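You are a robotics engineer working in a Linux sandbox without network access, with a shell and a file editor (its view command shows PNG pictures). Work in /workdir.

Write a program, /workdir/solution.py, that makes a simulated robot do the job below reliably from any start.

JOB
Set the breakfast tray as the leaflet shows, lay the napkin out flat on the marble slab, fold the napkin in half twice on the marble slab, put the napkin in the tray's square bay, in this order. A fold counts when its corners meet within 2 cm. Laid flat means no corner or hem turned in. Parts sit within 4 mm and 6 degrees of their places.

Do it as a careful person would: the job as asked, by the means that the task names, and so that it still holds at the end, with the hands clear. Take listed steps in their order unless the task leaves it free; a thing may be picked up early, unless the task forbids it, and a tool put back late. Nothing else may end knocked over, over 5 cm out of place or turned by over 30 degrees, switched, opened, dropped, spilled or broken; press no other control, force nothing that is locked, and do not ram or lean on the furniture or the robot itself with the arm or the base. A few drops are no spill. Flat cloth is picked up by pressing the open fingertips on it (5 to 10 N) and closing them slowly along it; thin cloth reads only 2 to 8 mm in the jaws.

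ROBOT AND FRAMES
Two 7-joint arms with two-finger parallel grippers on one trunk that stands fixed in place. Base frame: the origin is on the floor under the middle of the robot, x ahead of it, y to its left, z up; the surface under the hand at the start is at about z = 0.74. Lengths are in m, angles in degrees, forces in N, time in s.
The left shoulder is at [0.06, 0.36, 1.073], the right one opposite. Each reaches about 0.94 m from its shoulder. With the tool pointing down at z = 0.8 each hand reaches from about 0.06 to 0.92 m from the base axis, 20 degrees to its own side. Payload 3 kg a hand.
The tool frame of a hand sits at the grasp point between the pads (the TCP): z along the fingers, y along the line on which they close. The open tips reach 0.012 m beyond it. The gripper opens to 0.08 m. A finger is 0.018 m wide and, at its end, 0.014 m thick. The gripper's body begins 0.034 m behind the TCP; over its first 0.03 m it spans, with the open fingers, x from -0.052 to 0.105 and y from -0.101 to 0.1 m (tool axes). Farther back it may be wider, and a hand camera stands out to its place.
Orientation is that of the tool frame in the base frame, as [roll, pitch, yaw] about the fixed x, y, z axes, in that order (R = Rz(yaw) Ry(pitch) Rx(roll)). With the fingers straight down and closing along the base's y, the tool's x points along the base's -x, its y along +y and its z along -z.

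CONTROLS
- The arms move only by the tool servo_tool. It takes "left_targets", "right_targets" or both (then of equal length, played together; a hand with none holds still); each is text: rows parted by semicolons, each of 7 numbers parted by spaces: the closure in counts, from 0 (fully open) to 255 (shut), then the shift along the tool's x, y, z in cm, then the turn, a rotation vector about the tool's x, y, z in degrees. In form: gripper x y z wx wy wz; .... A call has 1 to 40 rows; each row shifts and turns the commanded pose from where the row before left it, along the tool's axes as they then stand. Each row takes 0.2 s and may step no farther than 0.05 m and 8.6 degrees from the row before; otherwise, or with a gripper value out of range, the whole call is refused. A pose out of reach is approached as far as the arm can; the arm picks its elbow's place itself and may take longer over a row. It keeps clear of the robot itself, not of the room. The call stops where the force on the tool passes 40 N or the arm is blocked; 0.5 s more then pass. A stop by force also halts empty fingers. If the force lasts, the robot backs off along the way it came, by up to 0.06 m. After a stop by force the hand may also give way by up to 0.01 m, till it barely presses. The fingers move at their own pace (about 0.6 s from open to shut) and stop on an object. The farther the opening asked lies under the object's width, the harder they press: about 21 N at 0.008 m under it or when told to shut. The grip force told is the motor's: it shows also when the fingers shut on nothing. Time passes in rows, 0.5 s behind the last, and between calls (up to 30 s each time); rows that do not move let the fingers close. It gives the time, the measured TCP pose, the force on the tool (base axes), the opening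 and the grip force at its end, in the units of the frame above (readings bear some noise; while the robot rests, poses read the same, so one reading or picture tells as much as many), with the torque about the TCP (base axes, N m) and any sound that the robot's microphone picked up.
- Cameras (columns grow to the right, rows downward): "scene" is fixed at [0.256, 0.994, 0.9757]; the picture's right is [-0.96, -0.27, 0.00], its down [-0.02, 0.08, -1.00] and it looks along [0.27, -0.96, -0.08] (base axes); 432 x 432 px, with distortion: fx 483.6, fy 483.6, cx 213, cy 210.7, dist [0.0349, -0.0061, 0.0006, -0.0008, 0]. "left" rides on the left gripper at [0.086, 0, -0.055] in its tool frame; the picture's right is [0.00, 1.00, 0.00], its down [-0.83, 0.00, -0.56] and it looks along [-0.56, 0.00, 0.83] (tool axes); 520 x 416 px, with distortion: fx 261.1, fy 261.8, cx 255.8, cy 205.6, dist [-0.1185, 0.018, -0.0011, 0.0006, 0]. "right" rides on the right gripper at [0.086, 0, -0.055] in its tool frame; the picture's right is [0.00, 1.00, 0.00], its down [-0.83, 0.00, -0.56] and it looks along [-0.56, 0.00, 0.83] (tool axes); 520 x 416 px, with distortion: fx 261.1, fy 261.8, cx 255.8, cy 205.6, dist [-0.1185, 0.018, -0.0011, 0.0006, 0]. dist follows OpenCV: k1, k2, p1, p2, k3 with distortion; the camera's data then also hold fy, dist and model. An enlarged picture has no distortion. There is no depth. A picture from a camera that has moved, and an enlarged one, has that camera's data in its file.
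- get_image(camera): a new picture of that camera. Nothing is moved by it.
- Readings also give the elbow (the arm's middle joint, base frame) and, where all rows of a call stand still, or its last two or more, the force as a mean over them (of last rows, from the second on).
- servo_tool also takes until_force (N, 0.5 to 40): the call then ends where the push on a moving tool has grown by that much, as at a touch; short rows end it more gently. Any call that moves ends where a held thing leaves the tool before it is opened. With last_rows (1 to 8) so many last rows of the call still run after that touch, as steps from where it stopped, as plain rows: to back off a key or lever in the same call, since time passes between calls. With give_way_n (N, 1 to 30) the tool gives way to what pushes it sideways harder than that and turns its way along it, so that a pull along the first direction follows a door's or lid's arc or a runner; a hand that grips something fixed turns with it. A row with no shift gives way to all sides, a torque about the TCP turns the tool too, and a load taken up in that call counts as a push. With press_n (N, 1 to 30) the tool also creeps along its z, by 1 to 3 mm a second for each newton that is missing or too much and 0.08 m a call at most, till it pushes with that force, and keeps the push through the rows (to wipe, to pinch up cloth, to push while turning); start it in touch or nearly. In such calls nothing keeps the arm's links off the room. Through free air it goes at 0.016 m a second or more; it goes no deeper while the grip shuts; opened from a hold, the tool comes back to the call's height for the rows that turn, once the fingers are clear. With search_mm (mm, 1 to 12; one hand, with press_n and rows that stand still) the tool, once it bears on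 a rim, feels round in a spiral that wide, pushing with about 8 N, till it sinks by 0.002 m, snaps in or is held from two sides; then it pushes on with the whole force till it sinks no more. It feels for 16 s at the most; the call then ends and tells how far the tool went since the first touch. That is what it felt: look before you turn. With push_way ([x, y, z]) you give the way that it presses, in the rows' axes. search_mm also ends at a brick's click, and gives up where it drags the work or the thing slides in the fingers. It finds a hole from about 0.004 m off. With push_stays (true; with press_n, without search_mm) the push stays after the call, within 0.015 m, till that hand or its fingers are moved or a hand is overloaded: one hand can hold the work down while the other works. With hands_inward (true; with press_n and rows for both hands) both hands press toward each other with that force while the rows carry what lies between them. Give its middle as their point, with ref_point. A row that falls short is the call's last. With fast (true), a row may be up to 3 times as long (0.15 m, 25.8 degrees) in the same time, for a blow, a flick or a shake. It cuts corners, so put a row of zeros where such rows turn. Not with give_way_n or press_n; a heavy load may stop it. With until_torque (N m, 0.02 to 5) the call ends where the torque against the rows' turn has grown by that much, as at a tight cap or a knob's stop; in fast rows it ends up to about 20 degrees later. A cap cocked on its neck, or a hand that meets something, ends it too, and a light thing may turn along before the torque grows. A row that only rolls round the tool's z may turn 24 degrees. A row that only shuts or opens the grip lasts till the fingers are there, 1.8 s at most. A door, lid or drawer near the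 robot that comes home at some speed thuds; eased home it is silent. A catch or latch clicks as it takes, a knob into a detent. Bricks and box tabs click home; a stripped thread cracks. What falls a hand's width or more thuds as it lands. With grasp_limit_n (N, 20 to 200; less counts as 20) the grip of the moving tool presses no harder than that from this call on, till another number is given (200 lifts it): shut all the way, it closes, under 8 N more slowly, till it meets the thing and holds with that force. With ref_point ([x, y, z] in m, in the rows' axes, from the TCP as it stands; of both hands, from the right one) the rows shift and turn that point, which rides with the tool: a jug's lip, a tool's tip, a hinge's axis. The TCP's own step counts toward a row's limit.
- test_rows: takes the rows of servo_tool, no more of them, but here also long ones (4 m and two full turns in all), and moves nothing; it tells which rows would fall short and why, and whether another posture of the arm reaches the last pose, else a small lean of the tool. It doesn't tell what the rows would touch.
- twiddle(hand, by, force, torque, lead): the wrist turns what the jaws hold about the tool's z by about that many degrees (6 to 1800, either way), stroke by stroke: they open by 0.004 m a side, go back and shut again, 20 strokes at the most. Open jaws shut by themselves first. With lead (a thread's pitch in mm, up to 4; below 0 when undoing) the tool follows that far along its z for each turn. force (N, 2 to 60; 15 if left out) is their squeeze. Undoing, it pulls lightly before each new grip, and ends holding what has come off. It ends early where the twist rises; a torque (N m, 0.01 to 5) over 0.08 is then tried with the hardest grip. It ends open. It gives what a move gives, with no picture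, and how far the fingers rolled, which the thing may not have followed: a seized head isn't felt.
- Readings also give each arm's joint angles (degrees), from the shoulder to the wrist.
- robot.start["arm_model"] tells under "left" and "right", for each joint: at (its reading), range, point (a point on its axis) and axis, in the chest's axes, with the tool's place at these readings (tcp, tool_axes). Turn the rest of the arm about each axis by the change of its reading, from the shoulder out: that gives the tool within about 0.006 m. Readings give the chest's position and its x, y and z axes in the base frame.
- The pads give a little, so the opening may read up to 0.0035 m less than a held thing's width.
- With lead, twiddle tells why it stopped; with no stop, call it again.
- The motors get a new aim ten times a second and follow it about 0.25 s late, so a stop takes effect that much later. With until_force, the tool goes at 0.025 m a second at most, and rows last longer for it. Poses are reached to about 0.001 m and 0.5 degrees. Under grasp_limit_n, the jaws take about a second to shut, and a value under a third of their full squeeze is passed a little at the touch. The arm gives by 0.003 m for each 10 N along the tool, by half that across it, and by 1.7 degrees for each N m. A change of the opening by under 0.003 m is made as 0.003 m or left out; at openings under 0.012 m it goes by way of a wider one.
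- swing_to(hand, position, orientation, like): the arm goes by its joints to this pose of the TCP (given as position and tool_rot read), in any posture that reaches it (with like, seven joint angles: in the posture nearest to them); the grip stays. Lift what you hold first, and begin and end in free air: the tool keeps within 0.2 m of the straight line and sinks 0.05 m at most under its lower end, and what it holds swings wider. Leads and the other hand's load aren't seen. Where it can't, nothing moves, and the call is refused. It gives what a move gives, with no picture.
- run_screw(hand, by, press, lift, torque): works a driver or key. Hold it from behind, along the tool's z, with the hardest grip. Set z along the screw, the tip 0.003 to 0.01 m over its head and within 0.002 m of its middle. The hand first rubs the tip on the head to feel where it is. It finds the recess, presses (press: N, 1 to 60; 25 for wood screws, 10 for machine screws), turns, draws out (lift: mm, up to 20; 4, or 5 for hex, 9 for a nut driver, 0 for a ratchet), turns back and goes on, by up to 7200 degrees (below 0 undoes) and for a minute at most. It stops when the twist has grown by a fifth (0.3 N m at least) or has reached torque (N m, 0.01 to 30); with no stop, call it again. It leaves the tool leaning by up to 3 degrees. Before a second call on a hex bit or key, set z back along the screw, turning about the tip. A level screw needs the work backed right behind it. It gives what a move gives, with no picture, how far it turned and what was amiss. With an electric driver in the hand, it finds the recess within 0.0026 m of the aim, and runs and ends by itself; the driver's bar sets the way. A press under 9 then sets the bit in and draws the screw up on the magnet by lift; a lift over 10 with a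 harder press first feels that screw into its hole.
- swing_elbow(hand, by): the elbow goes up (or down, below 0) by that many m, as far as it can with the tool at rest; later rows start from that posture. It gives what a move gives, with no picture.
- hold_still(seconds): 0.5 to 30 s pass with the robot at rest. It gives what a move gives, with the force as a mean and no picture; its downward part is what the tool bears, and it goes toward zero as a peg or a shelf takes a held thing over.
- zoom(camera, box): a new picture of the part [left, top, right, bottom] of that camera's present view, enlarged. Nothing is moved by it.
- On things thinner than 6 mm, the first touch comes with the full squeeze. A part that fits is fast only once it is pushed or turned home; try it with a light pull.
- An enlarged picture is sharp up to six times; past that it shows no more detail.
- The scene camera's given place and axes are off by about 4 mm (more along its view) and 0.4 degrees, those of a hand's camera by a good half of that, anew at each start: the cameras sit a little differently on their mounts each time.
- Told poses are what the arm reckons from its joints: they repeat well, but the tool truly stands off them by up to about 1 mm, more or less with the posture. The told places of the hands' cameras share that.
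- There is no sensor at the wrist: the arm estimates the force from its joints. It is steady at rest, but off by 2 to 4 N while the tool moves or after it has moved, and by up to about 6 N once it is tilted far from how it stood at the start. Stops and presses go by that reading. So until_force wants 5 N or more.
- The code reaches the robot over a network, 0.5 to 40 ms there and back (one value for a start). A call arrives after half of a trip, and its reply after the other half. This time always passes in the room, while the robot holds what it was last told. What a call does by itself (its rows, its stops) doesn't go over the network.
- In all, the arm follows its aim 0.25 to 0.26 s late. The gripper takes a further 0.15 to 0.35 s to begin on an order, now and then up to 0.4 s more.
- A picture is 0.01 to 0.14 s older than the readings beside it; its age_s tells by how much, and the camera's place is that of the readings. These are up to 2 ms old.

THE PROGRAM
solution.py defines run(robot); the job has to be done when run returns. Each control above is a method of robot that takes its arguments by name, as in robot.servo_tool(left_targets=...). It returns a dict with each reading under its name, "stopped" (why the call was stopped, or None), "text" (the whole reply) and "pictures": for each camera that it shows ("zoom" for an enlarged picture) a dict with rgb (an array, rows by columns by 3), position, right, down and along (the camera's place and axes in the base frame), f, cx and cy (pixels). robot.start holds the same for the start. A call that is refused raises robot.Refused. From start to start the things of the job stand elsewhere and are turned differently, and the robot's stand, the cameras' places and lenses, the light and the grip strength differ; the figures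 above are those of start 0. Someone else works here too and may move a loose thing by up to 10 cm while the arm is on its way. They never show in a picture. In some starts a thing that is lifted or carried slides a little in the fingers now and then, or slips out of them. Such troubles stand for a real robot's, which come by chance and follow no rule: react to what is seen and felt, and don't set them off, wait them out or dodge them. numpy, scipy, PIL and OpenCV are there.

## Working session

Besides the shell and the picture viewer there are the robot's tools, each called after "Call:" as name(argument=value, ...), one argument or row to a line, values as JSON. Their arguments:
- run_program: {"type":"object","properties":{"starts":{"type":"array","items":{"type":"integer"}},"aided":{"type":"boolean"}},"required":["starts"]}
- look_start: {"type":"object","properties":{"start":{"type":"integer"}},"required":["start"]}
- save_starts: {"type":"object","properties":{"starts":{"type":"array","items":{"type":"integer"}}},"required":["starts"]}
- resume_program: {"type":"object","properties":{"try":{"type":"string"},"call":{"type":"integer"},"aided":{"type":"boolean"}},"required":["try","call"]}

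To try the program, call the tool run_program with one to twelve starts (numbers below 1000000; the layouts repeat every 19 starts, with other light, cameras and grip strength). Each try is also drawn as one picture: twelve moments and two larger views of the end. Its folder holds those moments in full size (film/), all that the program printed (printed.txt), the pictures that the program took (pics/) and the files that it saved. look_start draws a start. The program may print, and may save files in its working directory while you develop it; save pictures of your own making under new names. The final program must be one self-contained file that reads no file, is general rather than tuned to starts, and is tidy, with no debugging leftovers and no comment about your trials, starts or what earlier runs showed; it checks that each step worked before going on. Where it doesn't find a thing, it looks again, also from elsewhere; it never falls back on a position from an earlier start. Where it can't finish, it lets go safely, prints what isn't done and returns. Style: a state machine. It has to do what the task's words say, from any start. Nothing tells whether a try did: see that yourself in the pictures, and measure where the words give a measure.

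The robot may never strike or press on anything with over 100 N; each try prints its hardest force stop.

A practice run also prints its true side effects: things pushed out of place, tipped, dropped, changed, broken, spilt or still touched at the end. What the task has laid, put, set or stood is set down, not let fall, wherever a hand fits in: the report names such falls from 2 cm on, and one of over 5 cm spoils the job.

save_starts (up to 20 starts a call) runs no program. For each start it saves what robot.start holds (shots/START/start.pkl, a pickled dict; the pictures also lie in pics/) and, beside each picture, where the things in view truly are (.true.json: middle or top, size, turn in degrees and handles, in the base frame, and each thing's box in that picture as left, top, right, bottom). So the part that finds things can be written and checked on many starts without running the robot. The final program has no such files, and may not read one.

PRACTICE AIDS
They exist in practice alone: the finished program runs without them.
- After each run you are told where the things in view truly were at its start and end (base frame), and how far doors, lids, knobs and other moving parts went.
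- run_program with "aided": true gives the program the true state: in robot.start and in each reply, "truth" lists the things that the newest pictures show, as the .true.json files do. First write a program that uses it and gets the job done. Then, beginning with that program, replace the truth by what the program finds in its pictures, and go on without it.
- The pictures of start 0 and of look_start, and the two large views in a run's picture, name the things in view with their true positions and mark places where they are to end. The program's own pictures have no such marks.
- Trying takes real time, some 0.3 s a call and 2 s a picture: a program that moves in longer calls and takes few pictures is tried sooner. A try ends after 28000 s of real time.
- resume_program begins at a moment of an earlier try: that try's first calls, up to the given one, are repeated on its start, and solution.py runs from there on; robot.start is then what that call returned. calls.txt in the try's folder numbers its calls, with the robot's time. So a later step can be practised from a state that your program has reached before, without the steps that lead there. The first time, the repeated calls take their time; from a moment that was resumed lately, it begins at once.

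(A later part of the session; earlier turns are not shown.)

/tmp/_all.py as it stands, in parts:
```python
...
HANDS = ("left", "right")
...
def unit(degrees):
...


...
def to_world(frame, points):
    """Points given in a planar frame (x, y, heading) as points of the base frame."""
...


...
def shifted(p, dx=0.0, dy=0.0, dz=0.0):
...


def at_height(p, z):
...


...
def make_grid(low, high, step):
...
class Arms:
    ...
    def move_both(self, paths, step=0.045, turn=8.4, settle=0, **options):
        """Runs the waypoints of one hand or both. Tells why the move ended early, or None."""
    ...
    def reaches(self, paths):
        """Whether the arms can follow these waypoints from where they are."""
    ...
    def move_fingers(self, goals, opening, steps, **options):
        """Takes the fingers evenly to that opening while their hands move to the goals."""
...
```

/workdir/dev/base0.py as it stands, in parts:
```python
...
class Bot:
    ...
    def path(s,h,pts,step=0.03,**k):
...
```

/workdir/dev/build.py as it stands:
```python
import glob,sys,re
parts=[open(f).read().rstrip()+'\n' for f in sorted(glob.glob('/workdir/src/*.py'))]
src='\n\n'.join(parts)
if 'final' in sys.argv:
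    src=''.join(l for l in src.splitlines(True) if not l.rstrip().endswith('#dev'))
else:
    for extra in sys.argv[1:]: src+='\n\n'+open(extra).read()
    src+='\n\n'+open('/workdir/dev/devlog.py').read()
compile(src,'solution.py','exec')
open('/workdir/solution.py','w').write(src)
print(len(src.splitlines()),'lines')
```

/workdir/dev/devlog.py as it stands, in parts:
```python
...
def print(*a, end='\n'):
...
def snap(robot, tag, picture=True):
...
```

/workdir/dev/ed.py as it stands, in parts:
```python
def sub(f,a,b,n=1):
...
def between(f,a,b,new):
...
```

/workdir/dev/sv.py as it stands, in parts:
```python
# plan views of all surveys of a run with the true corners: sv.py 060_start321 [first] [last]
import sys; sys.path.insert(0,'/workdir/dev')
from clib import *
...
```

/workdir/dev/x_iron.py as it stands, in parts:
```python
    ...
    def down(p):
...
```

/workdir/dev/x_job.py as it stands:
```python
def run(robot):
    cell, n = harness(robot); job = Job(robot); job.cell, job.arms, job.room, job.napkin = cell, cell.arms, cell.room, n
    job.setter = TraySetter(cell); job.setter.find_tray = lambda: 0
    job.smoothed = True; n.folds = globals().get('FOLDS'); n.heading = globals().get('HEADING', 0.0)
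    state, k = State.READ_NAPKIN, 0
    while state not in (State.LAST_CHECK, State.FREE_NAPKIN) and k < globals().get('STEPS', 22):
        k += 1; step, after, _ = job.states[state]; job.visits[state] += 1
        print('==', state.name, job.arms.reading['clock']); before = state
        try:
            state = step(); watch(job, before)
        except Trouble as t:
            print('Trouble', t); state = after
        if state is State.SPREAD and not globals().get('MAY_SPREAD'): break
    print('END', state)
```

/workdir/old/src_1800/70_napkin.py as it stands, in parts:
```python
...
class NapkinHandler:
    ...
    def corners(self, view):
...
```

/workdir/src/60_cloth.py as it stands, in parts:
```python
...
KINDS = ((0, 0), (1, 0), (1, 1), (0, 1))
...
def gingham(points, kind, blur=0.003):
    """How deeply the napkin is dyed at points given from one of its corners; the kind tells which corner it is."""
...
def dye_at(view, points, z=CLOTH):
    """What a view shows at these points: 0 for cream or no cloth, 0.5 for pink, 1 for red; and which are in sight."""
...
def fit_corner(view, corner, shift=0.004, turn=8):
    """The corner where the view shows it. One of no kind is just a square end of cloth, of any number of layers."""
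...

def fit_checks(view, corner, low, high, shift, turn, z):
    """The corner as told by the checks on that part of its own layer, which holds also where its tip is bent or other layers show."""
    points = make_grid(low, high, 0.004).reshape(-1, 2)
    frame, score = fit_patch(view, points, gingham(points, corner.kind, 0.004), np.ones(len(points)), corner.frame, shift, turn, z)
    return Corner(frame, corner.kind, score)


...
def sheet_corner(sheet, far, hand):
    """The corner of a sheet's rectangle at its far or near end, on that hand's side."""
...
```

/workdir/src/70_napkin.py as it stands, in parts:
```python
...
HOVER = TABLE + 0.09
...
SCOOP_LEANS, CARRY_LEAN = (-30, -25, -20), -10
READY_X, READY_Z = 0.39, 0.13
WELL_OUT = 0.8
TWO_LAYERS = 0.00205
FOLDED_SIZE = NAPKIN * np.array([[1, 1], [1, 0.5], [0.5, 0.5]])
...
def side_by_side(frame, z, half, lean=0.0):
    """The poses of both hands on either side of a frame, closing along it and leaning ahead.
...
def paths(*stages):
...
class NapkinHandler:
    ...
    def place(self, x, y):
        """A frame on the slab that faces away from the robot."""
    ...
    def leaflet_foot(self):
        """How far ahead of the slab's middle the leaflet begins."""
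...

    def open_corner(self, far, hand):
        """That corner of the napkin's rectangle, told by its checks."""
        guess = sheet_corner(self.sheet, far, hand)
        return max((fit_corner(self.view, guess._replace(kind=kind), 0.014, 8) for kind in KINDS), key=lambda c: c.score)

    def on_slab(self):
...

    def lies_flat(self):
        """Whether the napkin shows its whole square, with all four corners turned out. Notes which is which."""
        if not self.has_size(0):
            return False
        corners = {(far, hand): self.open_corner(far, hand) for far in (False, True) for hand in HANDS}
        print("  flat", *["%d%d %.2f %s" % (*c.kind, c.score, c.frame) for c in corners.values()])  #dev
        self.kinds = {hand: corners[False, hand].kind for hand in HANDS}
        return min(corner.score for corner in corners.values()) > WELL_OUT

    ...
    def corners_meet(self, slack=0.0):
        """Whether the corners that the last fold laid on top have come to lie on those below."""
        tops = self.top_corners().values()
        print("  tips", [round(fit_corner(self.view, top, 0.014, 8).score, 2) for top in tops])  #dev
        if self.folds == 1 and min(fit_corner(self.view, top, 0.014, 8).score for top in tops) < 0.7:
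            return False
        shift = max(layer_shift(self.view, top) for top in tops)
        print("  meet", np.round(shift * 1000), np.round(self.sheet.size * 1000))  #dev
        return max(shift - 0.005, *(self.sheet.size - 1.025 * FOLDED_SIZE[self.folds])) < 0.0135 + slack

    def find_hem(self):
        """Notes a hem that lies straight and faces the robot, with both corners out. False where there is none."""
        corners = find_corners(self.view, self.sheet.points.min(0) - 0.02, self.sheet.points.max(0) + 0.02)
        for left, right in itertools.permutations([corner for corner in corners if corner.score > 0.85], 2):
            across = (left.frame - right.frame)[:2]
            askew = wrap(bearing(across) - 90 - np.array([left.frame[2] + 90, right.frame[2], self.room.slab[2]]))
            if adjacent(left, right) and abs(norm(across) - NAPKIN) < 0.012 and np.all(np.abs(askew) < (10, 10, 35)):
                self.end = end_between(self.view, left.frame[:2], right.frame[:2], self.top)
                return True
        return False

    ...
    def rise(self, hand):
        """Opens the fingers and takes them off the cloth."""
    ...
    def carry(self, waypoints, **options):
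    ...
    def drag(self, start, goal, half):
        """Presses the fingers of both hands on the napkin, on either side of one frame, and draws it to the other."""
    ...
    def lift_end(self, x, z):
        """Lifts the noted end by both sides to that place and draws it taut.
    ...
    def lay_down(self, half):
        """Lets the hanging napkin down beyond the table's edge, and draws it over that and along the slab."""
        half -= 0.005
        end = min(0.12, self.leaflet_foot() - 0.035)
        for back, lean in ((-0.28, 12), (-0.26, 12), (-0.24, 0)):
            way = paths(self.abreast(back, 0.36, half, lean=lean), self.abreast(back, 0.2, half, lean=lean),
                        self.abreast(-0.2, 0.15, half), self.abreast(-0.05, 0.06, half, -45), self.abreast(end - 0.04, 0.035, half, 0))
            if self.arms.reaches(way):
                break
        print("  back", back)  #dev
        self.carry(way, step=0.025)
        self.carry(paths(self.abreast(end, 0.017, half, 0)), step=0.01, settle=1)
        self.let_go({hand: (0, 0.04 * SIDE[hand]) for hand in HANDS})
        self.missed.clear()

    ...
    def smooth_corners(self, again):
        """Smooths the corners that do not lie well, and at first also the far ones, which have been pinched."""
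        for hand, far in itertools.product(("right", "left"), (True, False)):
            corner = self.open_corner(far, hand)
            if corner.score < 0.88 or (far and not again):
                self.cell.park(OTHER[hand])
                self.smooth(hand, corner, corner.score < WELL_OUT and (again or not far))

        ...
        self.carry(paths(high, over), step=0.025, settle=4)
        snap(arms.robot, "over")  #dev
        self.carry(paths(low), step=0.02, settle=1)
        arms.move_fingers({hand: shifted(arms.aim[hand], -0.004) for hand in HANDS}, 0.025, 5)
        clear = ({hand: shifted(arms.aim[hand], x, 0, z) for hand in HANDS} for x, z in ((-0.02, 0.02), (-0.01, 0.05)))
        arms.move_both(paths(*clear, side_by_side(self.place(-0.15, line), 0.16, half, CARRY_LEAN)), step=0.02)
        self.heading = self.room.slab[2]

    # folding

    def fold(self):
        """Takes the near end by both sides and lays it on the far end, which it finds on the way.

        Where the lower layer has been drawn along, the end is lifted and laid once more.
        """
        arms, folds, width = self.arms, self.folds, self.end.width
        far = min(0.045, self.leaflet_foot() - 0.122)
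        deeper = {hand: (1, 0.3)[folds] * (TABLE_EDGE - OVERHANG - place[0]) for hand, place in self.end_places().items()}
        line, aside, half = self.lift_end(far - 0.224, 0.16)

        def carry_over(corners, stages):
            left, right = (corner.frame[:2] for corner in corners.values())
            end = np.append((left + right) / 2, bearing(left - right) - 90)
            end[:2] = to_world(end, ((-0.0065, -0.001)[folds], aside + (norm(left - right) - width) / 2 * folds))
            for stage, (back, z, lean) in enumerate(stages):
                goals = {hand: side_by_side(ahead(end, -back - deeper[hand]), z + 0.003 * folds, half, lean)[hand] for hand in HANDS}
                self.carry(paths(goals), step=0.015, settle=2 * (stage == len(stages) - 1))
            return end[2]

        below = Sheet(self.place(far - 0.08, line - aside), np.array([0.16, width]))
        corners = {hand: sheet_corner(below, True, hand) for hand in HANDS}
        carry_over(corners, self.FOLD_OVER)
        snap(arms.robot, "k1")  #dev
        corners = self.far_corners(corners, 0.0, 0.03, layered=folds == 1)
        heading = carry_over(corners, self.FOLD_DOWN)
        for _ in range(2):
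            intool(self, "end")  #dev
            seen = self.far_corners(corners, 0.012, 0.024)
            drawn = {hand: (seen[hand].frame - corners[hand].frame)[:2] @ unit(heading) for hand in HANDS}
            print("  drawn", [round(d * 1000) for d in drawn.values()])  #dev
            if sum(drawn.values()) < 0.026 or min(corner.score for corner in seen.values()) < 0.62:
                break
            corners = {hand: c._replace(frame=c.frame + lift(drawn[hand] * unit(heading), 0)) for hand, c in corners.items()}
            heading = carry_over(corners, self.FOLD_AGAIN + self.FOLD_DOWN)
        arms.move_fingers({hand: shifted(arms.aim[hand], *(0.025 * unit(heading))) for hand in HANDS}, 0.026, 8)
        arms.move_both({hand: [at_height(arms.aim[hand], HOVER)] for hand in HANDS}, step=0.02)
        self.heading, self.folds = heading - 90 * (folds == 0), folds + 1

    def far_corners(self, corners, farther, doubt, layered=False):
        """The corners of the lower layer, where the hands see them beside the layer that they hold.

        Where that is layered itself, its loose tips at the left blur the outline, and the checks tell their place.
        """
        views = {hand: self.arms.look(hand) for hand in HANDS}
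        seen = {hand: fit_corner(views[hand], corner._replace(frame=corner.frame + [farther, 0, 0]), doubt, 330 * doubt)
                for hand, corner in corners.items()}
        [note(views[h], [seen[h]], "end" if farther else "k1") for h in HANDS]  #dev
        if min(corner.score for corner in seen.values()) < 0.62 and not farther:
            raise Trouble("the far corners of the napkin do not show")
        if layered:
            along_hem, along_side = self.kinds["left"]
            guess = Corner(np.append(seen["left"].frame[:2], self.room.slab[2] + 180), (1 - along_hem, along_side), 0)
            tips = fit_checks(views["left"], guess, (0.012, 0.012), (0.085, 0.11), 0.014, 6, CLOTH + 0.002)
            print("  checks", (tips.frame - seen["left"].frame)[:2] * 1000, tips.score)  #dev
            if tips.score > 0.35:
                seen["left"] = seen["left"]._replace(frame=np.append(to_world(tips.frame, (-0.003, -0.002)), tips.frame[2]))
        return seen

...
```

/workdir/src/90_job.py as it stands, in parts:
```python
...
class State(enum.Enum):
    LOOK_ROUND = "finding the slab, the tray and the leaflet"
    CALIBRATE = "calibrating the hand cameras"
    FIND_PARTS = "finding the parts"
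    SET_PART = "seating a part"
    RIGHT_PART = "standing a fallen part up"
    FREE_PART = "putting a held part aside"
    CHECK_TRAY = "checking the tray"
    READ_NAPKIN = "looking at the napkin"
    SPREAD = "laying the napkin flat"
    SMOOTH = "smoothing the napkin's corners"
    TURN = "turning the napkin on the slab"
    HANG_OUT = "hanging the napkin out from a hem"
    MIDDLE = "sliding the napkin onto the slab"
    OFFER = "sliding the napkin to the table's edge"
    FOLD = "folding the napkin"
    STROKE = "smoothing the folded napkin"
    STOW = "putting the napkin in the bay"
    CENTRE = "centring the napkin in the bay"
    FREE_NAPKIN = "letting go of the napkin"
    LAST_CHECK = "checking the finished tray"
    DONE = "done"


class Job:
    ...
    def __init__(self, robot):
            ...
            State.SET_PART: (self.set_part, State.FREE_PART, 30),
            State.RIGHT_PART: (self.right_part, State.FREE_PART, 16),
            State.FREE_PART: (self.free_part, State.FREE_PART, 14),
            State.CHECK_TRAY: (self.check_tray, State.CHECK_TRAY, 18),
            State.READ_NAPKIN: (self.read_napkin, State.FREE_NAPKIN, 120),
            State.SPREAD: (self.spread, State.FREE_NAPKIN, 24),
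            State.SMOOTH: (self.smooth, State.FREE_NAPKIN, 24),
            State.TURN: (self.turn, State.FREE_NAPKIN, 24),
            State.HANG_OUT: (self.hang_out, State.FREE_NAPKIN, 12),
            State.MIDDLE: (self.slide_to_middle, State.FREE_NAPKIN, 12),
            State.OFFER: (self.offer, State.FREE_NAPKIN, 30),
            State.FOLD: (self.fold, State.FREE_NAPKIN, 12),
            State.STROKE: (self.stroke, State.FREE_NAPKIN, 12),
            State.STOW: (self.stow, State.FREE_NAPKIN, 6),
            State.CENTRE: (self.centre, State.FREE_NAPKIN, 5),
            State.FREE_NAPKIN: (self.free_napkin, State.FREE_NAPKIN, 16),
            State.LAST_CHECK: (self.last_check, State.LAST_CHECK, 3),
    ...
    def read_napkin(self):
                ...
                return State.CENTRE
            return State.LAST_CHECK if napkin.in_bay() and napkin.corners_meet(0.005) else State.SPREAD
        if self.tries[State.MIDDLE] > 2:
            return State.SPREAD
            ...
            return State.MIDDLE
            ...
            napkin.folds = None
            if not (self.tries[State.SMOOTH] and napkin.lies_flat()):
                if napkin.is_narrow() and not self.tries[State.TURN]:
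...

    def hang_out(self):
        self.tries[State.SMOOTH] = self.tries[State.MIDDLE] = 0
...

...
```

```bash
cd /workdir; cat src/10_base.py | sed -n 150,387p
```

```text
    def project(self, points):
        d = np.float32((np.asarray(points) - self.position) @ self.axes)
        depth = np.maximum(d[..., 2], 1e-3)
        x, y = np.clip(d[..., 0] / depth, -2, 2), np.clip(d[..., 1] / depth, -2, 2)
        k1, k2, p1, p2, _ = self.dist.tolist()
        r2 = x * x + y * y
        k = 1 + k1 * r2 + k2 * r2 * r2
        bent = [x * k + 2 * p1 * x * y + p2 * (r2 + 2 * x * x), y * k + p1 * (r2 + 2 * y * y) + 2 * p2 * x * y]
        return np.stack(bent, -1) * self.focal + self.middle

    def ground(self, pixels, z=TABLE):
        """Where the rays of these pixels meet the level z."""
        flat = ((np.asarray(pixels, float) - self.middle) / self.focal).reshape(-1, 1, 2)
        rays = lift(cv2.undistortPoints(flat, np.eye(3), self.dist)[:, 0], 1.0) @ self.axes.T
        return (self.position + rays * ((z - self.position[2]) / rays[:, 2:]))[:, :2]

    def _unhidden(self):
        """The pixels that the hand's own fingers and body leave free."""
        free = np.ones(self.rgb.shape[:2], np.uint8)
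        gap = self.opening / 2
        blocks = [box_points((-0.03, 0.022), (y, y + 0.04), (-0.04, -0.032)) for y in np.arange(-0.1, 0.09, 0.04)]
        for s in (-1, 1):
            pad = box_points((-0.011, 0.011), (s * (gap - 0.002), s * (gap + 0.016)), (-0.009, 0.014))
            root = box_points((-0.012, 0.012), (s * (gap + 0.004), s * (gap + 0.028)), (-0.04, -0.026))
            blocks += [pad, np.vstack([pad[::2], root])]
        for block in blocks:
            self._hide(free, self.tool[:3] + block @ axes(self.tool).T)
        free[[0, -1]] = free[:, [0, -1]] = 0
        return free

    def _hide(self, free, points):
        cv2.fillConvexPoly(free, cv2.convexHull(np.round(self.project(points)).astype(np.int32)), 0)

    def behind(self, bodies, floor=0.0):
        """The same view without what lies under the floor, or what these bodies, each given by its points, cover."""
        view = copy.copy(self)
        view.free, view.floor = self.free.copy(), floor
        for points in bodies:
            self._hide(view.free, points)
        return view

    def sample(self, image, pixels, border=cv2.BORDER_REPLICATE):
        flat = np.asarray(pixels, np.float32).reshape(-1, 2)
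        padded = np.pad(flat, ((0, -len(flat) % 512), (0, 0))).reshape(-1, 512, 2)
        values = cv2.remap(image, padded, None, cv2.INTER_LINEAR, borderMode=border)
        return values.reshape(-1, *image.shape[2:])[:len(flat)].reshape(*pixels.shape[:-1], *image.shape[2:])

    def sees(self, pixels):
        return self.sample(self.free, pixels, cv2.BORDER_CONSTANT) > 0

    def tones_at(self, points):
        """The tones at these points, and which of the points are in sight."""
        pixels = self.project(points)
        return self.sample(self.tones, pixels), self.sees(pixels) & (points[..., 2] > self.floor)

    def contrast(self, points, normals, reach, sharp=False):
        """How plainly an edge shows across each point, from 0 to 1, and which of the points are in sight.

        With sharp, what goes on changing outside the edge, as in soft shade or in print, does not count.
        """
        weights = np.float32([2.5, 2.0, 1.0])
        (inner, seen), (outer, seen_too) = (self.tones_at(points + s * reach * normals) for s in (-1, 1))
        step = norm((inner - outer) * weights)
        noise = norm((self.tones_at(points + 3 * reach * normals)[0] - outer) * weights) if sharp else 0.0
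        return (step - noise) / (step + noise + 0.15), seen & seen_too


def make_grid(low, high, step):
    x, y = (np.arange(a, b + step / 2, step) for a, b in zip(low, high))
    return np.stack(np.meshgrid(x, y, indexing="ij"), -1)


# ---------------------------------------------------------------- the arms

FELL_SHORT = "it fell short"


def counts(opening):
    return int(round(np.clip(255 * (1 - opening / OPEN), 0, 255)))


class Arms:
    """Moves the hands to poses of the base frame and takes their pictures."""

    def __init__(self, robot):
        self.robot = robot
        self.reading = robot.start
        self.aim = {hand: np.zeros(6) for hand in HANDS}
        self.aim = {hand: self.measured(hand) for hand in HANDS}
        self.closure = {hand: counts(self.opening(hand)) for hand in HANDS}
        self.correction = {hand: np.zeros(9) for hand in HANDS}
        self.white = {hand: np.array([0.11, 0.12]) for hand in HANDS}
        self.lens = {}

    def measured(self, hand):
        return pose_from(self.reading[hand + "_position"], self.reading[hand + "_tool_rot"], self.aim[hand][3])

    def opening(self, hand):
        return self.reading[hand + "_grip_width"]

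    def force(self, hand):
        return np.array(self.reading.get(hand + "_mean force", self.reading[hand + "_force"]))

    def _track(self, paths, step, turn):
        """The poses, row by row, that take each hand through its waypoints in step with the other."""
        tracks = {hand: [self.aim[hand]] for hand in paths}
        for goals in zip(*paths.values()):
            spans = [goal - track[-1] for goal, track in zip(goals, tracks.values())]
            n = max(max(norm(s[:3]) / step, np.hypot(s[3], norm(s[4:])) * 1.15 / turn) for s in spans)
            n = max(1, int(np.ceil(n - 1e-6)))
            for span, track in zip(spans, tracks.values()):
                start = track[-1]
                track += [start + span * (i + 1) / n for i in range(n)]
        return tracks

    def _rows(self, hand, track, closure=None):
        """The rows of a track, in the course of which the fingers go evenly to the closure, if one is given."""
        rows = []
        closures = np.linspace(self.closure[hand], self.closure[hand] if closure is None else closure, len(track))
        for a, b, fingers in zip(track, track[1:], closures[1:]):
            shift = axes(a).T @ (b[:3] - a[:3]) * 100
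            turn = Rotation.from_matrix(axes(a).T @ axes(b)).as_rotvec(degrees=True)
            rows.append(f"{fingers:.0f} " + " ".join(f"{v:.4f}" for v in (*shift, *turn)))
        return rows

    def _servo(self, rows, **options):
        self.reading = self.robot.servo_tool(**{h + "_targets": ";".join(r) for h, r in rows.items()}, **options)
        if "40 N" in (self.reading["stopped"] or ""): print("HARD", self.reading["clock"], options, self.reading["stopped"][:150])  #dev
        return self.reading["stopped"]

    def move_both(self, paths, step=0.045, turn=8.4, settle=0, **options):
        """Runs the waypoints of one hand or both. Tells why the move ended early, or None."""
        tracks = self._track(paths, step, turn)
        tracks = {hand: track + [track[-1]] * settle for hand, track in tracks.items()}
        for first in range(0, len(next(iter(tracks.values()))) - 1, 40):
            part = {hand: track[first:first + 41] for hand, track in tracks.items()}
            stopped = self._servo({hand: self._rows(hand, track) for hand, track in part.items()}, **options)
            for hand, track in part.items():
                self.aim[hand] = track[-1]
                miss = self.measured(hand) - track[-1]
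                if stopped or norm(miss[:3]) > 0.003 or norm(miss[3:]) > 1.5:
                    self.aim[hand] = self.measured(hand)
                if not stopped and (norm(miss[:3]) > 0.012 or norm(miss[3:]) > 5):
                    stopped = FELL_SHORT
                    print("SHORT", hand, miss, track[-1], [l for l in self.reading["text"].split("\n") if "reach" in l or hand + "_joint" in l])  #dev
            if stopped:
                return stopped
        return None

    def move(self, hand, *waypoints, **options):
        return self.move_both({hand: waypoints}, **options)

    def twist(self, hand):
        """How far the upper arm or the forearm is rolled out of the arm's upright plane."""
        return np.abs(self.reading[hand + "_joint angles"])[[2, 4]].max()

    def raise_elbow(self, hand):
        if self.twist(hand) > 25:
            print("  elbow", hand, self.reading[hand + "_joint angles"], self.reading["clock"], end=" ")  #dev
            with contextlib.suppress(self.robot.Refused):
                self.reading = self.robot.swing_elbow(hand=hand, by=0.2)
            print("->", self.reading[hand + "_joint angles"], self.reading["clock"], np.round((self.measured(hand) - self.aim[hand]) * [1000, 1000, 1000, 1, 1, 1], 1))  #dev

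    def swing(self, hand, goal, roll=0.0):
        """Goes to the goal by the joints, into the posture with the elbow upright and the forearm rolled that far."""
        rot = Rotation.from_matrix(axes(goal)).as_euler("xyz", degrees=True)
        s, aside = SIDE[hand], float(bearing(goal[:2] - SHOULDER[hand]))
        like = [-s * aside, 0, 0, 145, roll, 40, s * (float(goal[3]) - aside) - roll]
        try:
            self.reading = self.robot.swing_to(hand=hand, position=goal[:3].tolist(), orientation=rot.tolist(), like=like)
        except self.robot.Refused as refusal:
            raise Trouble(f"the {hand} arm finds no way back") from refusal
        self.aim[hand] = goal.copy()
        self.aim[hand] = self.measured(hand)
        print("  SWING", hand, self.aim[hand], self.reading[hand + "_joint angles"])  #dev

    def home_in(self, hand, goal, tolerance=0.0006):
        """Takes out what a free hand's measured pose still lacks of the goal."""
        for _ in range(3):
            miss = goal - self.measured(hand)
            if norm(miss[:3]) < tolerance and norm(miss[3:]) < 0.6:
                break
            if self.move(hand, self.aim[hand] + miss, settle=1):
                return
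        self.aim[hand] = goal.copy()

    def reaches(self, paths):
        """Whether the arms can follow these waypoints from where they are."""
        if not all(wrist_allows(hand, p) for hand, path in paths.items() for p in path):
            return False
        tracks = self._track(paths, 0.15, 30)
        rows = {hand + "_targets": ";".join(self._rows(hand, track)) for hand, track in tracks.items()}
        try:
            return "fall short" not in self.robot.test_rows(**rows)["text"]
        except self.robot.Refused:
            return False

    def set_opening(self, hand, opening):
        """The opening that the next move goes to."""
        self.closure[hand] = counts(opening)

    def grip(self, hands, *openings, **options):
        """Takes the fingers of these hands through the openings while the arms stand still."""
        for hand in hands:
            self.set_opening(hand, openings[-1])
        return self._servo({hand: [f"{counts(w)} 0 0 0 0 0 0" for w in openings] for hand in hands}, **options)

    def move_fingers(self, goals, opening, steps, **options):
        """Takes the fingers evenly to that opening while their hands move to the goals."""
        rows = {hand: self._rows(hand, np.linspace(self.aim[hand], goal, steps + 1), counts(opening))
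                for hand, goal in goals.items()}
        for hand, goal in goals.items():
            self.set_opening(hand, opening)
            rows[hand] += self._rows(hand, [goal] * 3)
        stopped = self._servo(rows, **options)
        for hand, goal in goals.items():
            self.aim[hand] = self.measured(hand) if stopped or options else goal
        return stopped

    def look(self, hand):
        picture = self.robot.get_image(camera=hand)["pictures"][hand]
        return View(picture, self.measured(hand), self.opening(hand), self.correction[hand], self.white[hand])

    def zoom(self, hand, points):
        """An enlarged picture that takes in these points, as far as the camera sees them."""
        whole = self.lens.get(hand) or self.look(hand)
        self.lens[hand] = whole
        tool = self.measured(hand)
        in_tool = (np.reshape(points, (-1, 3)) - tool[:3]) @ axes(tool)
        pixels = whole.project(whole.tool[:3] + in_tool @ axes(whole.tool).T)
        low, high = np.clip(pixels.min(0), 0, whole.size), np.clip(pixels.max(0), 0, whole.size)
        span = whole.size * np.clip(np.max((high - low) / whole.size), 0.17, 1.0)
        corner = np.clip((low + high - span) / 2, 0, whole.size - span)
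        box = [int(v) for v in (*corner, *(corner + span))]
        picture = self.robot.zoom(camera=hand, box=box)["pictures"]["zoom"]
        return View(picture, tool, self.opening(hand), self.correction[hand], self.white[hand])
```

```bash
cd /workdir; cat > /tmp/e.py <<'EOF'
import sys; sys.path.insert(0,'/workdir/dev')
from ed import *
sub('60_cloth.py','''def fit_checks(''','''def tip_cut(view, corner):
    """How much of a corner's hems does not show, as where its tip is tucked under."""
    points = make_grid((0.001, 0.001), (0.05, 0.05), 0.001).reshape(-1, 2)
    points, cuts = points[points.sum(-1) < 0.05], np.arange(0, 0.045, 0.001)
    shown = np.minimum(dye_at(view, to_world(corner.frame, points))[0], 0.5)
    dyes = np.minimum(gingham(points, corner.kind), 0.5) * np.clip((points.sum(-1) - cuts[:, None]) / 0.004 + 0.5, 0, 1)
    return cuts[np.argmin(((shown - dyes) ** 2).sum(-1) + 20 * cuts)] - 0.004 * all(corner.kind)


def fit_checks(''')
sub('70_napkin.py','''        """That corner of the napkin's rectangle, told by its checks."""
        guess = sheet_corner(self.sheet, far, hand)
        return max((fit_corner(self.view, guess._replace(kind=kind), 0.014, 8) for kind in KINDS), key=lambda c: c.score)
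''','''        """That corner of the napkin's rectangle, told by its checks, and scored also by how much of its tip shows."""
        guess = sheet_corner(self.sheet, far, hand)
        corner = max((fit_corner(self.view, guess._replace(kind=kind), 0.014, 8) for kind in KINDS), key=lambda c: c.score)
        return corner._replace(score=min(corner.score, 1 - tip_cut(self.view, corner) / 0.093))
''')
sub('70_napkin.py','WELL_OUT = 0.8\n','WELL_OUT, FULLY_OUT = 0.8, 0.875\n')
sub('70_napkin.py','def lies_flat(self):','def lies_flat(self, least):')
sub('70_napkin.py','for corner in corners.values()) > WELL_OUT','for corner in corners.values()) > least')
sub('70_napkin.py','if corner.score < 0.88 or (far and not again):','if corner.score < FULLY_OUT or (far and not again):')
sub('70_napkin.py','''        return max(shift - 0.005, *(self.sheet.size - 1.025 * FOLDED_SIZE[self.folds])) < 0.0135 + slack''',
'''        excess = self.sheet.size - 1.025 * FOLDED_SIZE[self.folds]
        return max(shift - 0.005 * (self.folds - 1), *excess) < 0.0135 + slack''')
sub('70_napkin.py','''        """Notes a hem that lies straight and faces the robot, with both corners out. False where there is none."""
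''','''        """Notes a hem that lies straight and faces the robot, with both corners out. False where there is none."""
        if self.sheet.size.min() < 0.19:
            return False
''')
between('70_napkin.py','    def hang_out(self):','    # folding','''    def turn_over(self):
        """Hangs the napkin from the noted hem, and draws it over the table's edge onto the slab with the other face up.

        What was tucked under is combed out by that, or comes to lie on top, where it can be stroked out.
        """
        line, _, half = self.lift_end(-0.17, 0.2)
        far, depth = self.far_limit() - 0.015, 0.1

        def stages(*places):
            return paths(*(side_by_side(self.place(x, line), z, half, lean) for x, z, lean in places))

        self.carry(stages((-0.13, 0.36, 0)), step=0.025)
        for back, lean in NEAR_HANGS:
            way = stages((back, 0.36, lean), (back, 0.2, lean), (-0.2, 0.15, 0), (far - 0.06, 0.06, 10))
            if self.arms.reaches(way):
                break
        print("  back", back)  #dev
        self.carry(way, step=0.025)
        self.carry(stages((far, 0.025, 20)), step=0.015, settle=1)
        self.heading = self.room.slab[2]
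        self.slip_off(self.heading)
        snap(self.arms.robot, "over")  #dev
        self.drag(self.place(far - depth, line), self.place(min(self.leaflet_foot() - 0.015, 0.14) - depth, self.line), 0.125)

    def slip_off(self, heading):
        """Lets go of an end that has been laid down: the fingers open as they go on along that heading, then rise."""
        arms = self.arms
        arms.move_fingers({hand: shifted(arms.aim[hand], *(0.025 * unit(heading))) for hand in HANDS}, 0.026, 8)
        arms.move_both({hand: [at_height(arms.aim[hand], HOVER)] for hand in HANDS}, step=0.02)

''')
sub('70_napkin.py','''        arms.move_fingers({hand: shifted(arms.aim[hand], *(0.025 * unit(heading))) for hand in HANDS}, 0.026, 8)
        arms.move_both({hand: [at_height(arms.aim[hand], HOVER)] for hand in HANDS}, step=0.02)
        self.heading, self.folds =''','''        self.slip_off(heading)
        self.heading, self.folds =''')
sub('70_napkin.py','''        arms, folds, width = self.arms, self.folds, self.end.width
        far = min(0.045, self.leaflet_foot() - 0.122)
''','''        folds, width, far = self.folds, self.end.width, self.far_limit()
''')
sub('70_napkin.py','''        snap(arms.robot, "k1")  #dev''','''        snap(self.arms.robot, "k1")  #dev''')
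sub('70_napkin.py','''    def open_corner(''','''    def far_limit(self):
        """How far ahead of the slab's middle the leaning hands can lay an end down."""
        return min(0.045, self.leaflet_foot() - 0.122)

    def open_corner(''')
sub('70_napkin.py','for back, lean in ((-0.28, 12), (-0.26, 12), (-0.24, 0)):','for back, lean in NEAR_HANGS:')
sub('70_napkin.py','READY_X, READY_Z','NEAR_HANGS = ((-0.28, 12), (-0.26, 12), (-0.24, 0))\nREADY_X, READY_Z')
sub('70_napkin.py','if tips.score > 0.35:','if tips.score > 0.28:')
s=open('/workdir/src/90_job.py').read()
s=s.replace('HANG_OUT = "hanging the napkin out from a hem"','TURN_OVER = "turning the napkin over"').replace('HANG_OUT','TURN_OVER').replace('hang_out','turn_over')
s=s.replace('''            if not (self.tries[State.SMOOTH] and napkin.lies_flat()):''','''            if not (self.tries[State.SMOOTH] and napkin.lies_flat(FULLY_OUT if self.tries[State.SMOOTH] < 2 else WELL_OUT)):''')
open('/workdir/src/90_job.py','w').write(s)
EOF
python3 /tmp/e.py; grep -n -E "^==|flat|sheet|meet|PAIRS" runs/060_start323/log.txt | head -40; grep -n -i "hang" dev/devlog.py src/*.py
```

```text
1:== LOOK_ROUND 0.0
3:== CALIBRATE 8.7
9:== FIND_PARTS 52.9
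21:== READ_NAPKIN 108.1
24:  sheet (array([-0.1049, -0.0141, -3.1888]), array([0.2206, 0.197 ]), np.float64(0.743))
25:== SPREAD 121.6
39:Trouble while laying the napkin flat: the napkin slipped.
40:== FREE_NAPKIN 163.1
42:PAIRS FREE_NAPKIN0 54/25 97/97 100/91 109/109 110/99 183/183 z [ 6.  1.  1. 49.]
43:== READ_NAPKIN 188.9
46:  sheet (array([-0.0335,  0.049 , 35.6406]), array([0.1584, 0.1651]), np.float64(0.704))
47:== SPREAD 195.4
66:PAIRS SPREAD0 210/210 261/261 297/297 314/314 373/373 395/395 z [1. 1. 1. 6.]
67:== READ_NAPKIN 246.1
72:  sheet (array([-0.0047,  0.0267,  0.9233]), array([0.2755, 0.3224]), np.float64(0.917))
73:== OFFER 261.7
77:PAIRS OFFER0 256/256 282/282 309/308 310/310 398/398 418/417 z [  3.  11. -13.  -1.]
78:== READ_NAPKIN 285.6
80:  sheet (array([-0.078 ,  0.0467,  0.3005]), array([0.288 , 0.3195]), np.float64(0.916))
83:== HANG_OUT 296.5
102:PAIRS HANG_OUT0 257/257 283/283 288/287 311/311 398/398 407/406 z [  3.   0. -17.  -8.]
103:== READ_NAPKIN 333.2
106:  sheet (array([-0.0871,  0.0434, -1.4894]), array([0.2795, 0.3237]), np.float64(0.932))
107:== MIDDLE 343.2
110:PAIRS MIDDLE0 247/247 284/284 286/286 309/308 393/393 403/403 z [ 4.  0.  1. 10.]
111:== READ_NAPKIN 354.4
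113:  sheet (array([-0.0287,  0.0444, -0.0764]), array([0.2955, 0.3223]), np.float64(0.939))
114:== SPREAD 358.3
132:PAIRS SPREAD0 283/283 302/302 305/305 307/307 402/402 443/443 z [ 4. 14.  6. 10.]
133:== READ_NAPKIN 406.8
138:  sheet (array([-0.0353, -0.0031,  4.7677]), array([0.3224, 0.3254]), np.float64(0.939))
139:== SMOOTH 422.6
145:PAIRS SMOOTH0 297/297 302/302 305/305 308/308 413/413 444/444 z [ 5. 13.  5. 10.]
146:== READ_NAPKIN 456.9
150:  sheet (array([-0.0405,  0.0005,  5.6233]), array([0.3205, 0.327 ]), np.float64(0.947))
151:  flat 11 0.83 [  0.2919   0.0873 -84.3767] 00 0.90 [ 0.3072 -0.2308  2.0102] 11 0.95 [   0.5959    0.1145 -175.8219] 01 0.82 [ 0.6266 -0.2039 96.7794]
153:== OFFER 471.7
158:PAIRS OFFER0 293/293 304/304 306/306 308/308 413/412 443/443 z [  1. -11.   5.  10.]
159:== READ_NAPKIN 495.4
162:  sheet (array([-0.079 ,  0.052 ,  2.9031]), array([0.3004, 0.3249]), np.float64(0.942))
dev/devlog.py:54:    if state.name in 'SPREAD SMOOTH TURN HANG_OUT MIDDLE OFFER FOLD STROKE STOW CENTRE FREE_NAPKIN'.split():
src/10_base.py:209:        With sharp, what goes on changing outside the edge, as in soft shade or in print, does not count.
src/25_outlines.py:15:def line_edges(corners, change, gap, closed=False):
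src/25_outlines.py:16:    """Rows of point, outward normal and inward change of tone, along corners that run anticlockwise."""
src/25_outlines.py:22:            rows.append([*(a + share * (b - a)), 0, *unit(bearing(b - a) - 90), 0, *change])
src/70_napkin.py:8:OVERHANG = 0.017
src/70_napkin.py:10:NEAR_HANGS = ((-0.28, 12), (-0.26, 12), (-0.24, 0))
src/70_napkin.py:26:def hanging_yaw(hand, pair):
src/70_napkin.py:27:    """The yaw at which to take that hand's corner for the jaws to come square to the hem as it hangs between the hands."""
src/70_napkin.py:88:        return TABLE_EDGE - OVERHANG - (0.006 if self.regripping else 0.002) * (self.folds == 1)
src/70_napkin.py:229:    def excess_overhang(self):
src/70_napkin.py:234:    def overhangs(self, slack):
src/70_napkin.py:235:        return np.all(np.abs(self.excess_overhang() - 0.001) < 0.0048 + slack)
src/70_napkin.py:380:        too_far = self.excess_overhang().max() > 0.005
src/70_napkin.py:403:        """Gets a finger of each hand under the overhanging end, lifts that on it and shuts the jaws on it."""
src/70_napkin.py:479:            if all(any(self.stances(hand, grip, hanging_yaw(hand, pair))) for hand, grip in pair.items()):
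src/70_napkin.py:519:        self.take(first, pair[first], hanging_yaw(first, pair))
src/70_napkin.py:521:            self.take(second, pair[second], hanging_yaw(second, pair))
src/70_napkin.py:535:        """Hangs the napkin between the hands and draws it taut. Gives half of the span."""
src/70_napkin.py:551:        """Lets the hanging napkin down beyond the table's edge, and draws it over that and along the slab."""
src/70_napkin.py:554:        for back, lean in NEAR_HANGS:
src/70_napkin.py:604:        """Hangs the napkin from the noted hem, and draws it over the table's edge onto the slab with the other face up.
src/70_napkin.py:615:        for back, lean in NEAR_HANGS:
src/70_napkin.py:641:        deeper = {hand: (1, 0.3)[folds] * (TABLE_EDGE - OVERHANG - place[0]) for hand, place in self.end_places().items()}
src/90_job.py:188:            if not napkin.overhangs(0.001 * max(self.tries[State.OFFER] - 2, 0)):
```

```bash
cd /workdir; sed -i 's/HANG_OUT/TURN_OVER/' dev/devlog.py; sed -i 's/job.smoothed = True; /job.tries[State.SMOOTH] = globals().get("SMOOTHED", 0); /' dev/x_job.py; echo 060_start323 >> dev/bases.txt; echo 060_start322 >> dev/bases.txt; python3 dev/mkh.py; echo "NO_TRAY=False; STEPS=12" > /tmp/o.py; python3 dev/build.py dev/h.py dev/x_job.py /tmp/o.py; awk '$0 ~ /24[0-9]\.[0-9]/' runs/060_start323/calls.txt | cut -c1-110 | head; head -3 runs/060_start323/calls.txt | cut -c1-200
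```

```text
2814 lines
129 240.1 s servo_tool
130 243.2 s servo_tool
131 244.7 s servo_tool
132 246.1 s servo_tool
133 246.1 s zoom
134 246.2 s test_rows
1 3.3 s servo_tool
2 6.4 s servo_tool
3 6.4 s get_image
```

Call:
resume_program(
  try="060_start323",
  call=132,
  aided=true,
)

```text
start 323: the program ran to its end; ended at 457 s after 109 calls; force stops 1, the hardest at 45 N; side effects: none; picture: runs/061_start323/film.png
truly, at the start (base frame, m): blue coffee beaker middle [0.46, 0.215, 0.773], turned 96.0 degrees; small honey pot middle [0.704, 0.304, 0.766], turned 170.0 degrees; yellow egg cup middle [0.799, 0.211, 0.763], turned -121.0 degrees; boiled egg middle [0.585, 0.213, 0.767], turned -59.0 degrees; salt shaker middle [0.571, 0.343, 0.769], turned -16.0 degrees; pepper shaker middle [0.379, 0.354, 0.769], turned -150.0 degrees; green butter pot middle [0.323, 0.206, 0.754], turned -157.0 degrees; napkin middle [0.409, -0.063, 0.755], its own corners [[0.443, -0.031, 0.741], [0.498, -0.092, 0.759], [0.437, -0.184, 0.741], [0.303, 0.031, 0.743]], 33% lying open; marble slab top [0.495, -0.06, 0.74], turned 90.0 degrees; tray's square bay top [0.421, -0.406, 0.747], turned -90.0 degrees; breakfast tray middle [0.488, -0.406, 0.756], turned -90.0 degrees; breakfast leaflet middle [0.738, -0.061, 0.873], turned -94.0 degrees; wooden egg rest middle [0.46, 0.32, 0.749], turned -90.0 degrees; red feeder roof middle [0.525, 0.5, 0.78], turned 0.0 degrees; fat ball middle [0.355, 0.45, 0.781], turned -90.0 degrees
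truly, at the end (base frame, m): blue coffee beaker middle [0.46, 0.276, 0.773], turned 100.0 degrees; small honey pot middle [0.704, 0.304, 0.766], turned 170.0 degrees; yellow egg cup middle [0.799, 0.211, 0.763], turned -121.0 degrees; boiled egg middle [0.571, 0.278, 0.761], turned 52.0 degrees; salt shaker middle [0.571, 0.343, 0.769], turned -16.0 degrees; pepper shaker middle [0.379, 0.354, 0.769], turned -150.0 degrees; green butter pot middle [0.323, 0.27, 0.754], turned -158.0 degrees; napkin middle [0.463, -0.007, 0.742], its own corners [[0.305, -0.158, 0.744], [0.308, 0.131, 0.75], [0.621, 0.158, 0.742], [0.617, -0.157, 0.745]], 95% lying open; marble slab top [0.495, -0.06, 0.74], turned 90.0 degrees; tray's square bay top [0.421, -0.406, 0.747], turned -90.0 degrees; fat ball middle [0.355, 0.53, 0.781], turned -90.0 degrees; fat ball middle [0.355, 0.61, 0.781], turned -90.0 degrees; fat ball middle [0.355, 0.45, 0.781], turned -90.0 degrees; red feeder roof middle [0.525, 0.5, 0.78], turned 0.0 degrees; breakfast leaflet middle [0.738, -0.061, 0.873], turned -95.0 degrees; feeder floor middle [0.535, 0.775, 0.776], turned -90.0 degrees
```

```bash
cd /workdir; cut -c1-220 runs/061_start323/log.txt; ls runs/061_start323; cat dev/sv.py
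```

```text
BASE 060_start323 [ 0.4929 -0.058   0.3005] [ 0.6396 -0.0511 -4.4526]
== READ_NAPKIN 246.1
  elbow left [3.7, -27.3, -30.5, 142.7, -15.0, 62.3, -16.5] 252.2 -> [-5.3, -25.4, -22.3, 142.9, -10.5, 61.3, -20.2] 253.2 [-0.2  0.3  0.   0.3 -0.2  0.1]
  elbow right [-60.2, -41.7, 76.7, 113.7, 41.9, 90.7, 4.3] 257.4 -> [-41.1, -12.5, 71.1, 116.3, 17.1, 77.3, 23.5] 258.8 [ 0.1 -1.6  1.5 -0.   0.2 -0.1]
  SWING right [ 0.4664 -0.0576  1.1012  0.1173 -0.2183  9.8996] [32.8, -3.4, 1.8, 116.6, 5.8, 75.2, 32.6]
  v00
  sheet (array([-0.0053,  0.0228,  0.3005]), array([0.2745, 0.3225]), np.float64(0.921))
== OFFER 261.8
  end [-0.1429  0.1832] [-0.1296 -0.1392]
  drag None [ 0.3664 -0.047   0.1   ] [-1.153  -0.3532 -0.5   ] [0.9 1.2 8.3] [ 2.2 -0.9  4.2]
NAP OFFER0 [[0.513, -0.155, 0.743], [0.56, 0.123, 0.751], [0.256, 0.148, 0.723], [0.257, -0.165, 0.739]] 0.87 0.759
PAIRS OFFER0 256/256 282/282 306/305 313/313 398/397 418/418 z [  3.  11. -17.  -1.]
== READ_NAPKIN 285.7
  v02
  sheet (array([-0.0787,  0.0437,  0.3005]), array([0.2865, 0.3225]), np.float64(0.913))
  follow [-1.2    -0.72    0.1719] 0.84
  end [-0.2437  0.2056] [-0.2427 -0.117 ]
== TURN_OVER 296.7
  SWING right [  0.3904  -0.174    0.8694  90.3003  -4.8723 -30.2523] [9.9, -4.0, 16.0, 160.1, -96.8, 16.1, 29.2]
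  SWING left [  0.3887   0.1462   0.8696 -89.8588   2.2711 -29.7806] [19.4, -2.1, 9.6, 158.0, -95.6, 15.7, 31.5]
  joints -20 [14.1, 13.7, 19.4, 159.2, -111.9, 19.4, 53.1] [22.9, 15.1, 14.4, 156.1, -114.1, 17.3, 59.6] None
NAP under [[0.513, -0.155, 0.743], [0.56, 0.123, 0.75], [0.258, 0.143, 0.767], [0.272, -0.156, 0.761]] 0.87 0.768
NAP shut [[0.508, -0.158, 0.743], [0.557, 0.122, 0.75], [0.258, 0.141, 0.769], [0.265, -0.153, 0.756]] 0.87 0.769
  intool left 0.002 [ 11.1  -0.1 -11.2]
  intool right 0.0017 [-6.8 -1.3  3.6]
  v05
  v06
  carry (array([  0.3229,   0.1312,   0.9409, -89.4818]), 0.002) (array([ 0.3246, -0.1583,  0.9404, 90.1238]), 0.0017) 
  taut 0.14495551681813063 0.15395392979719616 0.32266698622573736 0.00028363856149253385 [ 0.7 -3.9 -1.5] [ 0.8  3.6 -0.5]
NAP taut [[0.446, -0.155, 0.744], [0.484, 0.121, 0.75], [0.321, 0.151, 0.952], [0.326, -0.161, 0.937]] 0.46 0.952
  intool left 0.002 [ 10.6  -0.  -11. ]
  intool right 0.0017 [-6.6 -0.2  3.2]
  carry (array([  0.3605,   0.1385,   1.1   , -89.499 ]), 0.002) (array([ 0.3622, -0.167 ,  1.1   , 90.4082]), 0.0017) 
  back -0.28
  carry (array([  0.428 ,   0.1388,   0.799 , -89.5971]), 0.002) (array([ 0.4279, -0.1671,  0.7996, 90.3265]), 0.0017) 
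  carry (array([  0.4877,   0.14  ,   0.7644, -89.4544]), 0.002) (array([ 0.4884, -0.167 ,  0.7649, 90.0238]), 0.0017) 
NAP over [[0.257, -0.166, 0.669], [0.257, 0.113, 0.667], [0.509, 0.149, 0.744], [0.503, -0.163, 0.746]] 0.77 0.749
  drag None [-0.8557 -0.2029  0.2   ] [ 1.2331  1.1936 -0.5   ] [-1.8 -1.2  3.1] [-2.4  0.1  5.3]
NAP TURN_OVER0 [[0.314, -0.169, 0.744], [0.317, 0.114, 0.755], [0.628, 0.151, 0.743], [0.622, -0.155, 0.741]] 0.95 0.758
PAIRS TURN_OVER0 283/283 306/306 308/308 313/313 407/407 448/448 z [ 4. 15.  3.  1.]
== READ_NAPKIN 351.2
  v10
  sheet (array([-0.026 ,  0.0431,  1.5806]), array([0.3226, 0.3234]), np.float64(0.939))
== SMOOTH 362.5
  NOROOM
  elbow right [6.4, -28.0, -33.4, 143.1, -16.6, 62.3, -15.7] 368.6 -> [-1.5, -26.1, -26.1, 143.4, -12.3, 61.3, -19.2] 369.6 [-0.1  0.1  0.   0.   0.   0. ]
  smooth (0.011, 0, 90) 0 [ 0.6131  0.1208  0.7543  0.9021  1.203  -0.1811] 0.0545 [-0.1  -2.49  3.88]
  smooth (0.006, 0.006, 45) 0 [ 0.3534  0.1083  0.7541 47.3007  0.616   0.5201] 0.0782 [-2.54  0.01  3.69]
NAP SMOOTH0 [[0.312, -0.167, 0.744], [0.306, 0.13, 0.75], [0.623, 0.156, 0.742], [0.622, -0.155, 0.742]] 0.96 0.755
PAIRS SMOOTH0 297/297 310/310 311/311 318/318 426/426 448/448 z [ 4. 10.  2.  2.]
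== READ_NAPKIN 395.9
  elbow left [11.9, -29.5, -37.1, 142.1, -19.8, 64.1, -12.5] 402.0 -> [-16.2, -23.9, -11.5, 142.7, -5.8, 61.2, -24.0] 403.4 [ 1.4 -2.3  1.4 -0.1  0.2  0.5]
  v12
  sheet (array([-0.0288,  0.0455,  2.2097]), array([0.3226, 0.3247]), np.float64(0.943))
  flat 11 0.69 [  0.3148   0.1416 -86.7787] 00 0.91 [ 0.3067 -0.171  -2.126 ] 11 0.93 [   0.6188    0.1542 -178.3684] 01 0.77 [ 0.629  -0.1667 93.0768]
== SMOOTH 409.2
  smooth (0, 0.024, 0) 0 [ 0.6034 -0.129   0.7539  3.2    -0.9984 -0.0558] 0.0775 [0.93 1.84 4.38]
  elbow left [4.0, 10.6, 34.0, 151.3, -15.4, 22.8, 100.1] 434.7 -> [4.0, 10.6, 34.0, 151.3, -15.4, 22.8, 100.1] 435.5 [-1.7 -0.5  0.  -0.1  0.3  0.7]
  smooth (0.006, 0.006, 45) 0 [ 0.3506  0.1087  0.7545 48.5009  0.7375  0.6827] 0.0779 [ 0.95 -1.73  3.74]
NAP SMOOTH0 [[0.305, -0.158, 0.744], [0.308, 0.131, 0.75], [0.621, 0.158, 0.742], [0.617, -0.157, 0.745]] 0.95 0.753
PAIRS SMOOTH0 289/289 312/312 314/314 315/315 422/422 447/447 z [ 4. 10.  2.  5.]
== READ_NAPKIN 444.0
  elbow left [0.7, -25.8, -27.4, 142.3, -13.4, 62.0, -17.6] 450.1 -> [-11.2, -23.9, -16.3, 142.6, -7.8, 61.0, -22.2] 451.2 [ 2.6 -0.9 -0.4  0.2  0.1  0.5]
  v14
  sheet (array([-0.0319,  0.0482,  1.5459]), array([0.3225, 0.3254]), np.float64(0.932))
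  flat 10 0.59 [  0.303    0.1435 -86.1418] 00 0.91 [ 0.3005 -0.1619 -3.5124] 11 0.93 [   0.6164    0.1559 -177.7315] 01 0.78 [ 0.6238 -0.1667 91.2568]
END State.SPREAD
c00.pkl
c02.pkl
c05.pkl
c06.pkl
c10.pkl
c12.pkl
c14.pkl
calls.txt
film
film.png
log.txt
pics
printed.txt
s01_OFFER0.png
s03_under.png
s04_shut.png
s07_taut.png
s08_over.png
s09_TURN_OVER0.png
s11_SMOOTH0.png
s13_SMOOTH0.png
solution.py
v00_survey.pkl
v02_survey.pkl
v05_shut.pkl
v06_shut.pkl
v10_survey.pkl
v12_survey.pkl
v14_survey.pkl
# plan views of all surveys of a run with the true corners: sv.py 060_start321 [first] [last]
import sys; sys.path.insert(0,'/workdir/dev')
from clib import *
import re
d='/workdir/runs/'+sys.argv[1]; a=int(sys.argv[2]) if len(sys.argv)>2 else 0; b=int(sys.argv[3]) if len(sys.argv)>3 else 99
L=open(d+'/log.txt').read().split('\n'); S=np.array([float(x) for x in re.findall(r'-?\d+\.?\d*',[l for l in L if l.startswith('slab')][-1])[:3]])
ims=[]; T=[]; st=''
for i,l in enumerate(L):
    if l.startswith('NAP') and '[[' in l: T=np.array(eval(re.search(r'\[\[.*\]\]',l)[0])); st=l.split()[1]
    m=re.match(r'  (v\d+) *$',l)
    if m and os.path.exists(d+'/'+m[1]+'_survey.pkl'):
        nx=[x.split()[1] for x in L[i:] if x.startswith('==')]
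        ims.append((m[1],T,st,nx[0] if nx else ''))
out=[]
for v,T,st,nx in ims[a:b]:
    out.append(plan(V(d,v+'_survey'),S+[-.03,0,0],half=.25,res=.0013,pts=T,txt=f'{v} {st} > {nx} '+','.join('%.0f'%((t[2]-.74)*1000) for t in T)))
mont(out,4,'/workdir/view/a.png'); print(len(ims))
```

```bash
cd /workdir; sed -i "s/if l.startswith('slab')\]/if l.startswith(('slab','BASE'))]/; s/re.findall(r'-?\\\\d+\\\\.?\\\\d\*',\[l for l in L if l.startswith(('slab','BASE'))\]\[-1\])/re.findall(r'-?\\\\d+\\\\.?\\\\d*',[l for l in L if l.startswith(('slab','BASE'))][-1].split('[')[1])/" dev/sv.py; grep -n "S=np" dev/sv.py; python3 dev/sv.py 061_start323; grep -n "40 N\|HARD" runs/061_start323/printed.txt runs/060_start323/log.txt| cut -c1-250
```

```text
6:L=open(d+'/log.txt').read().split('\n'); S=np.array([float(x) for x in re.findall(r'-?\d+\.?\d*',[l for l in L if l.startswith(('slab','BASE'))][-1].split('[')[1])[:3]])
5
runs/060_start323/log.txt:122:HARD 385.3 {'press_n': 7} stopped in row 6 (left hand): the force on the tool passed its limit at 40 N (the readings are from after the stop); the commanded pose is now the mea
runs/060_start323/log.txt:213:HARD 596.6 {} stopped in row 12 (right hand): the force on the tool passed its limit at 40 N (the readings are from after the stop); the commanded pose is now the m
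runs/060_start323/log.txt:214:  joints -20 [13.5, 21.4, 21.9, 157.6, -120.8, 25.9, 63.1] [24.1, 22.0, 15.5, 154.1, -123.0, 21.9, 70.2] stopped in row 12 (right hand): the force on the tool passed its limit at 40 N (the readings are from after the sto
```

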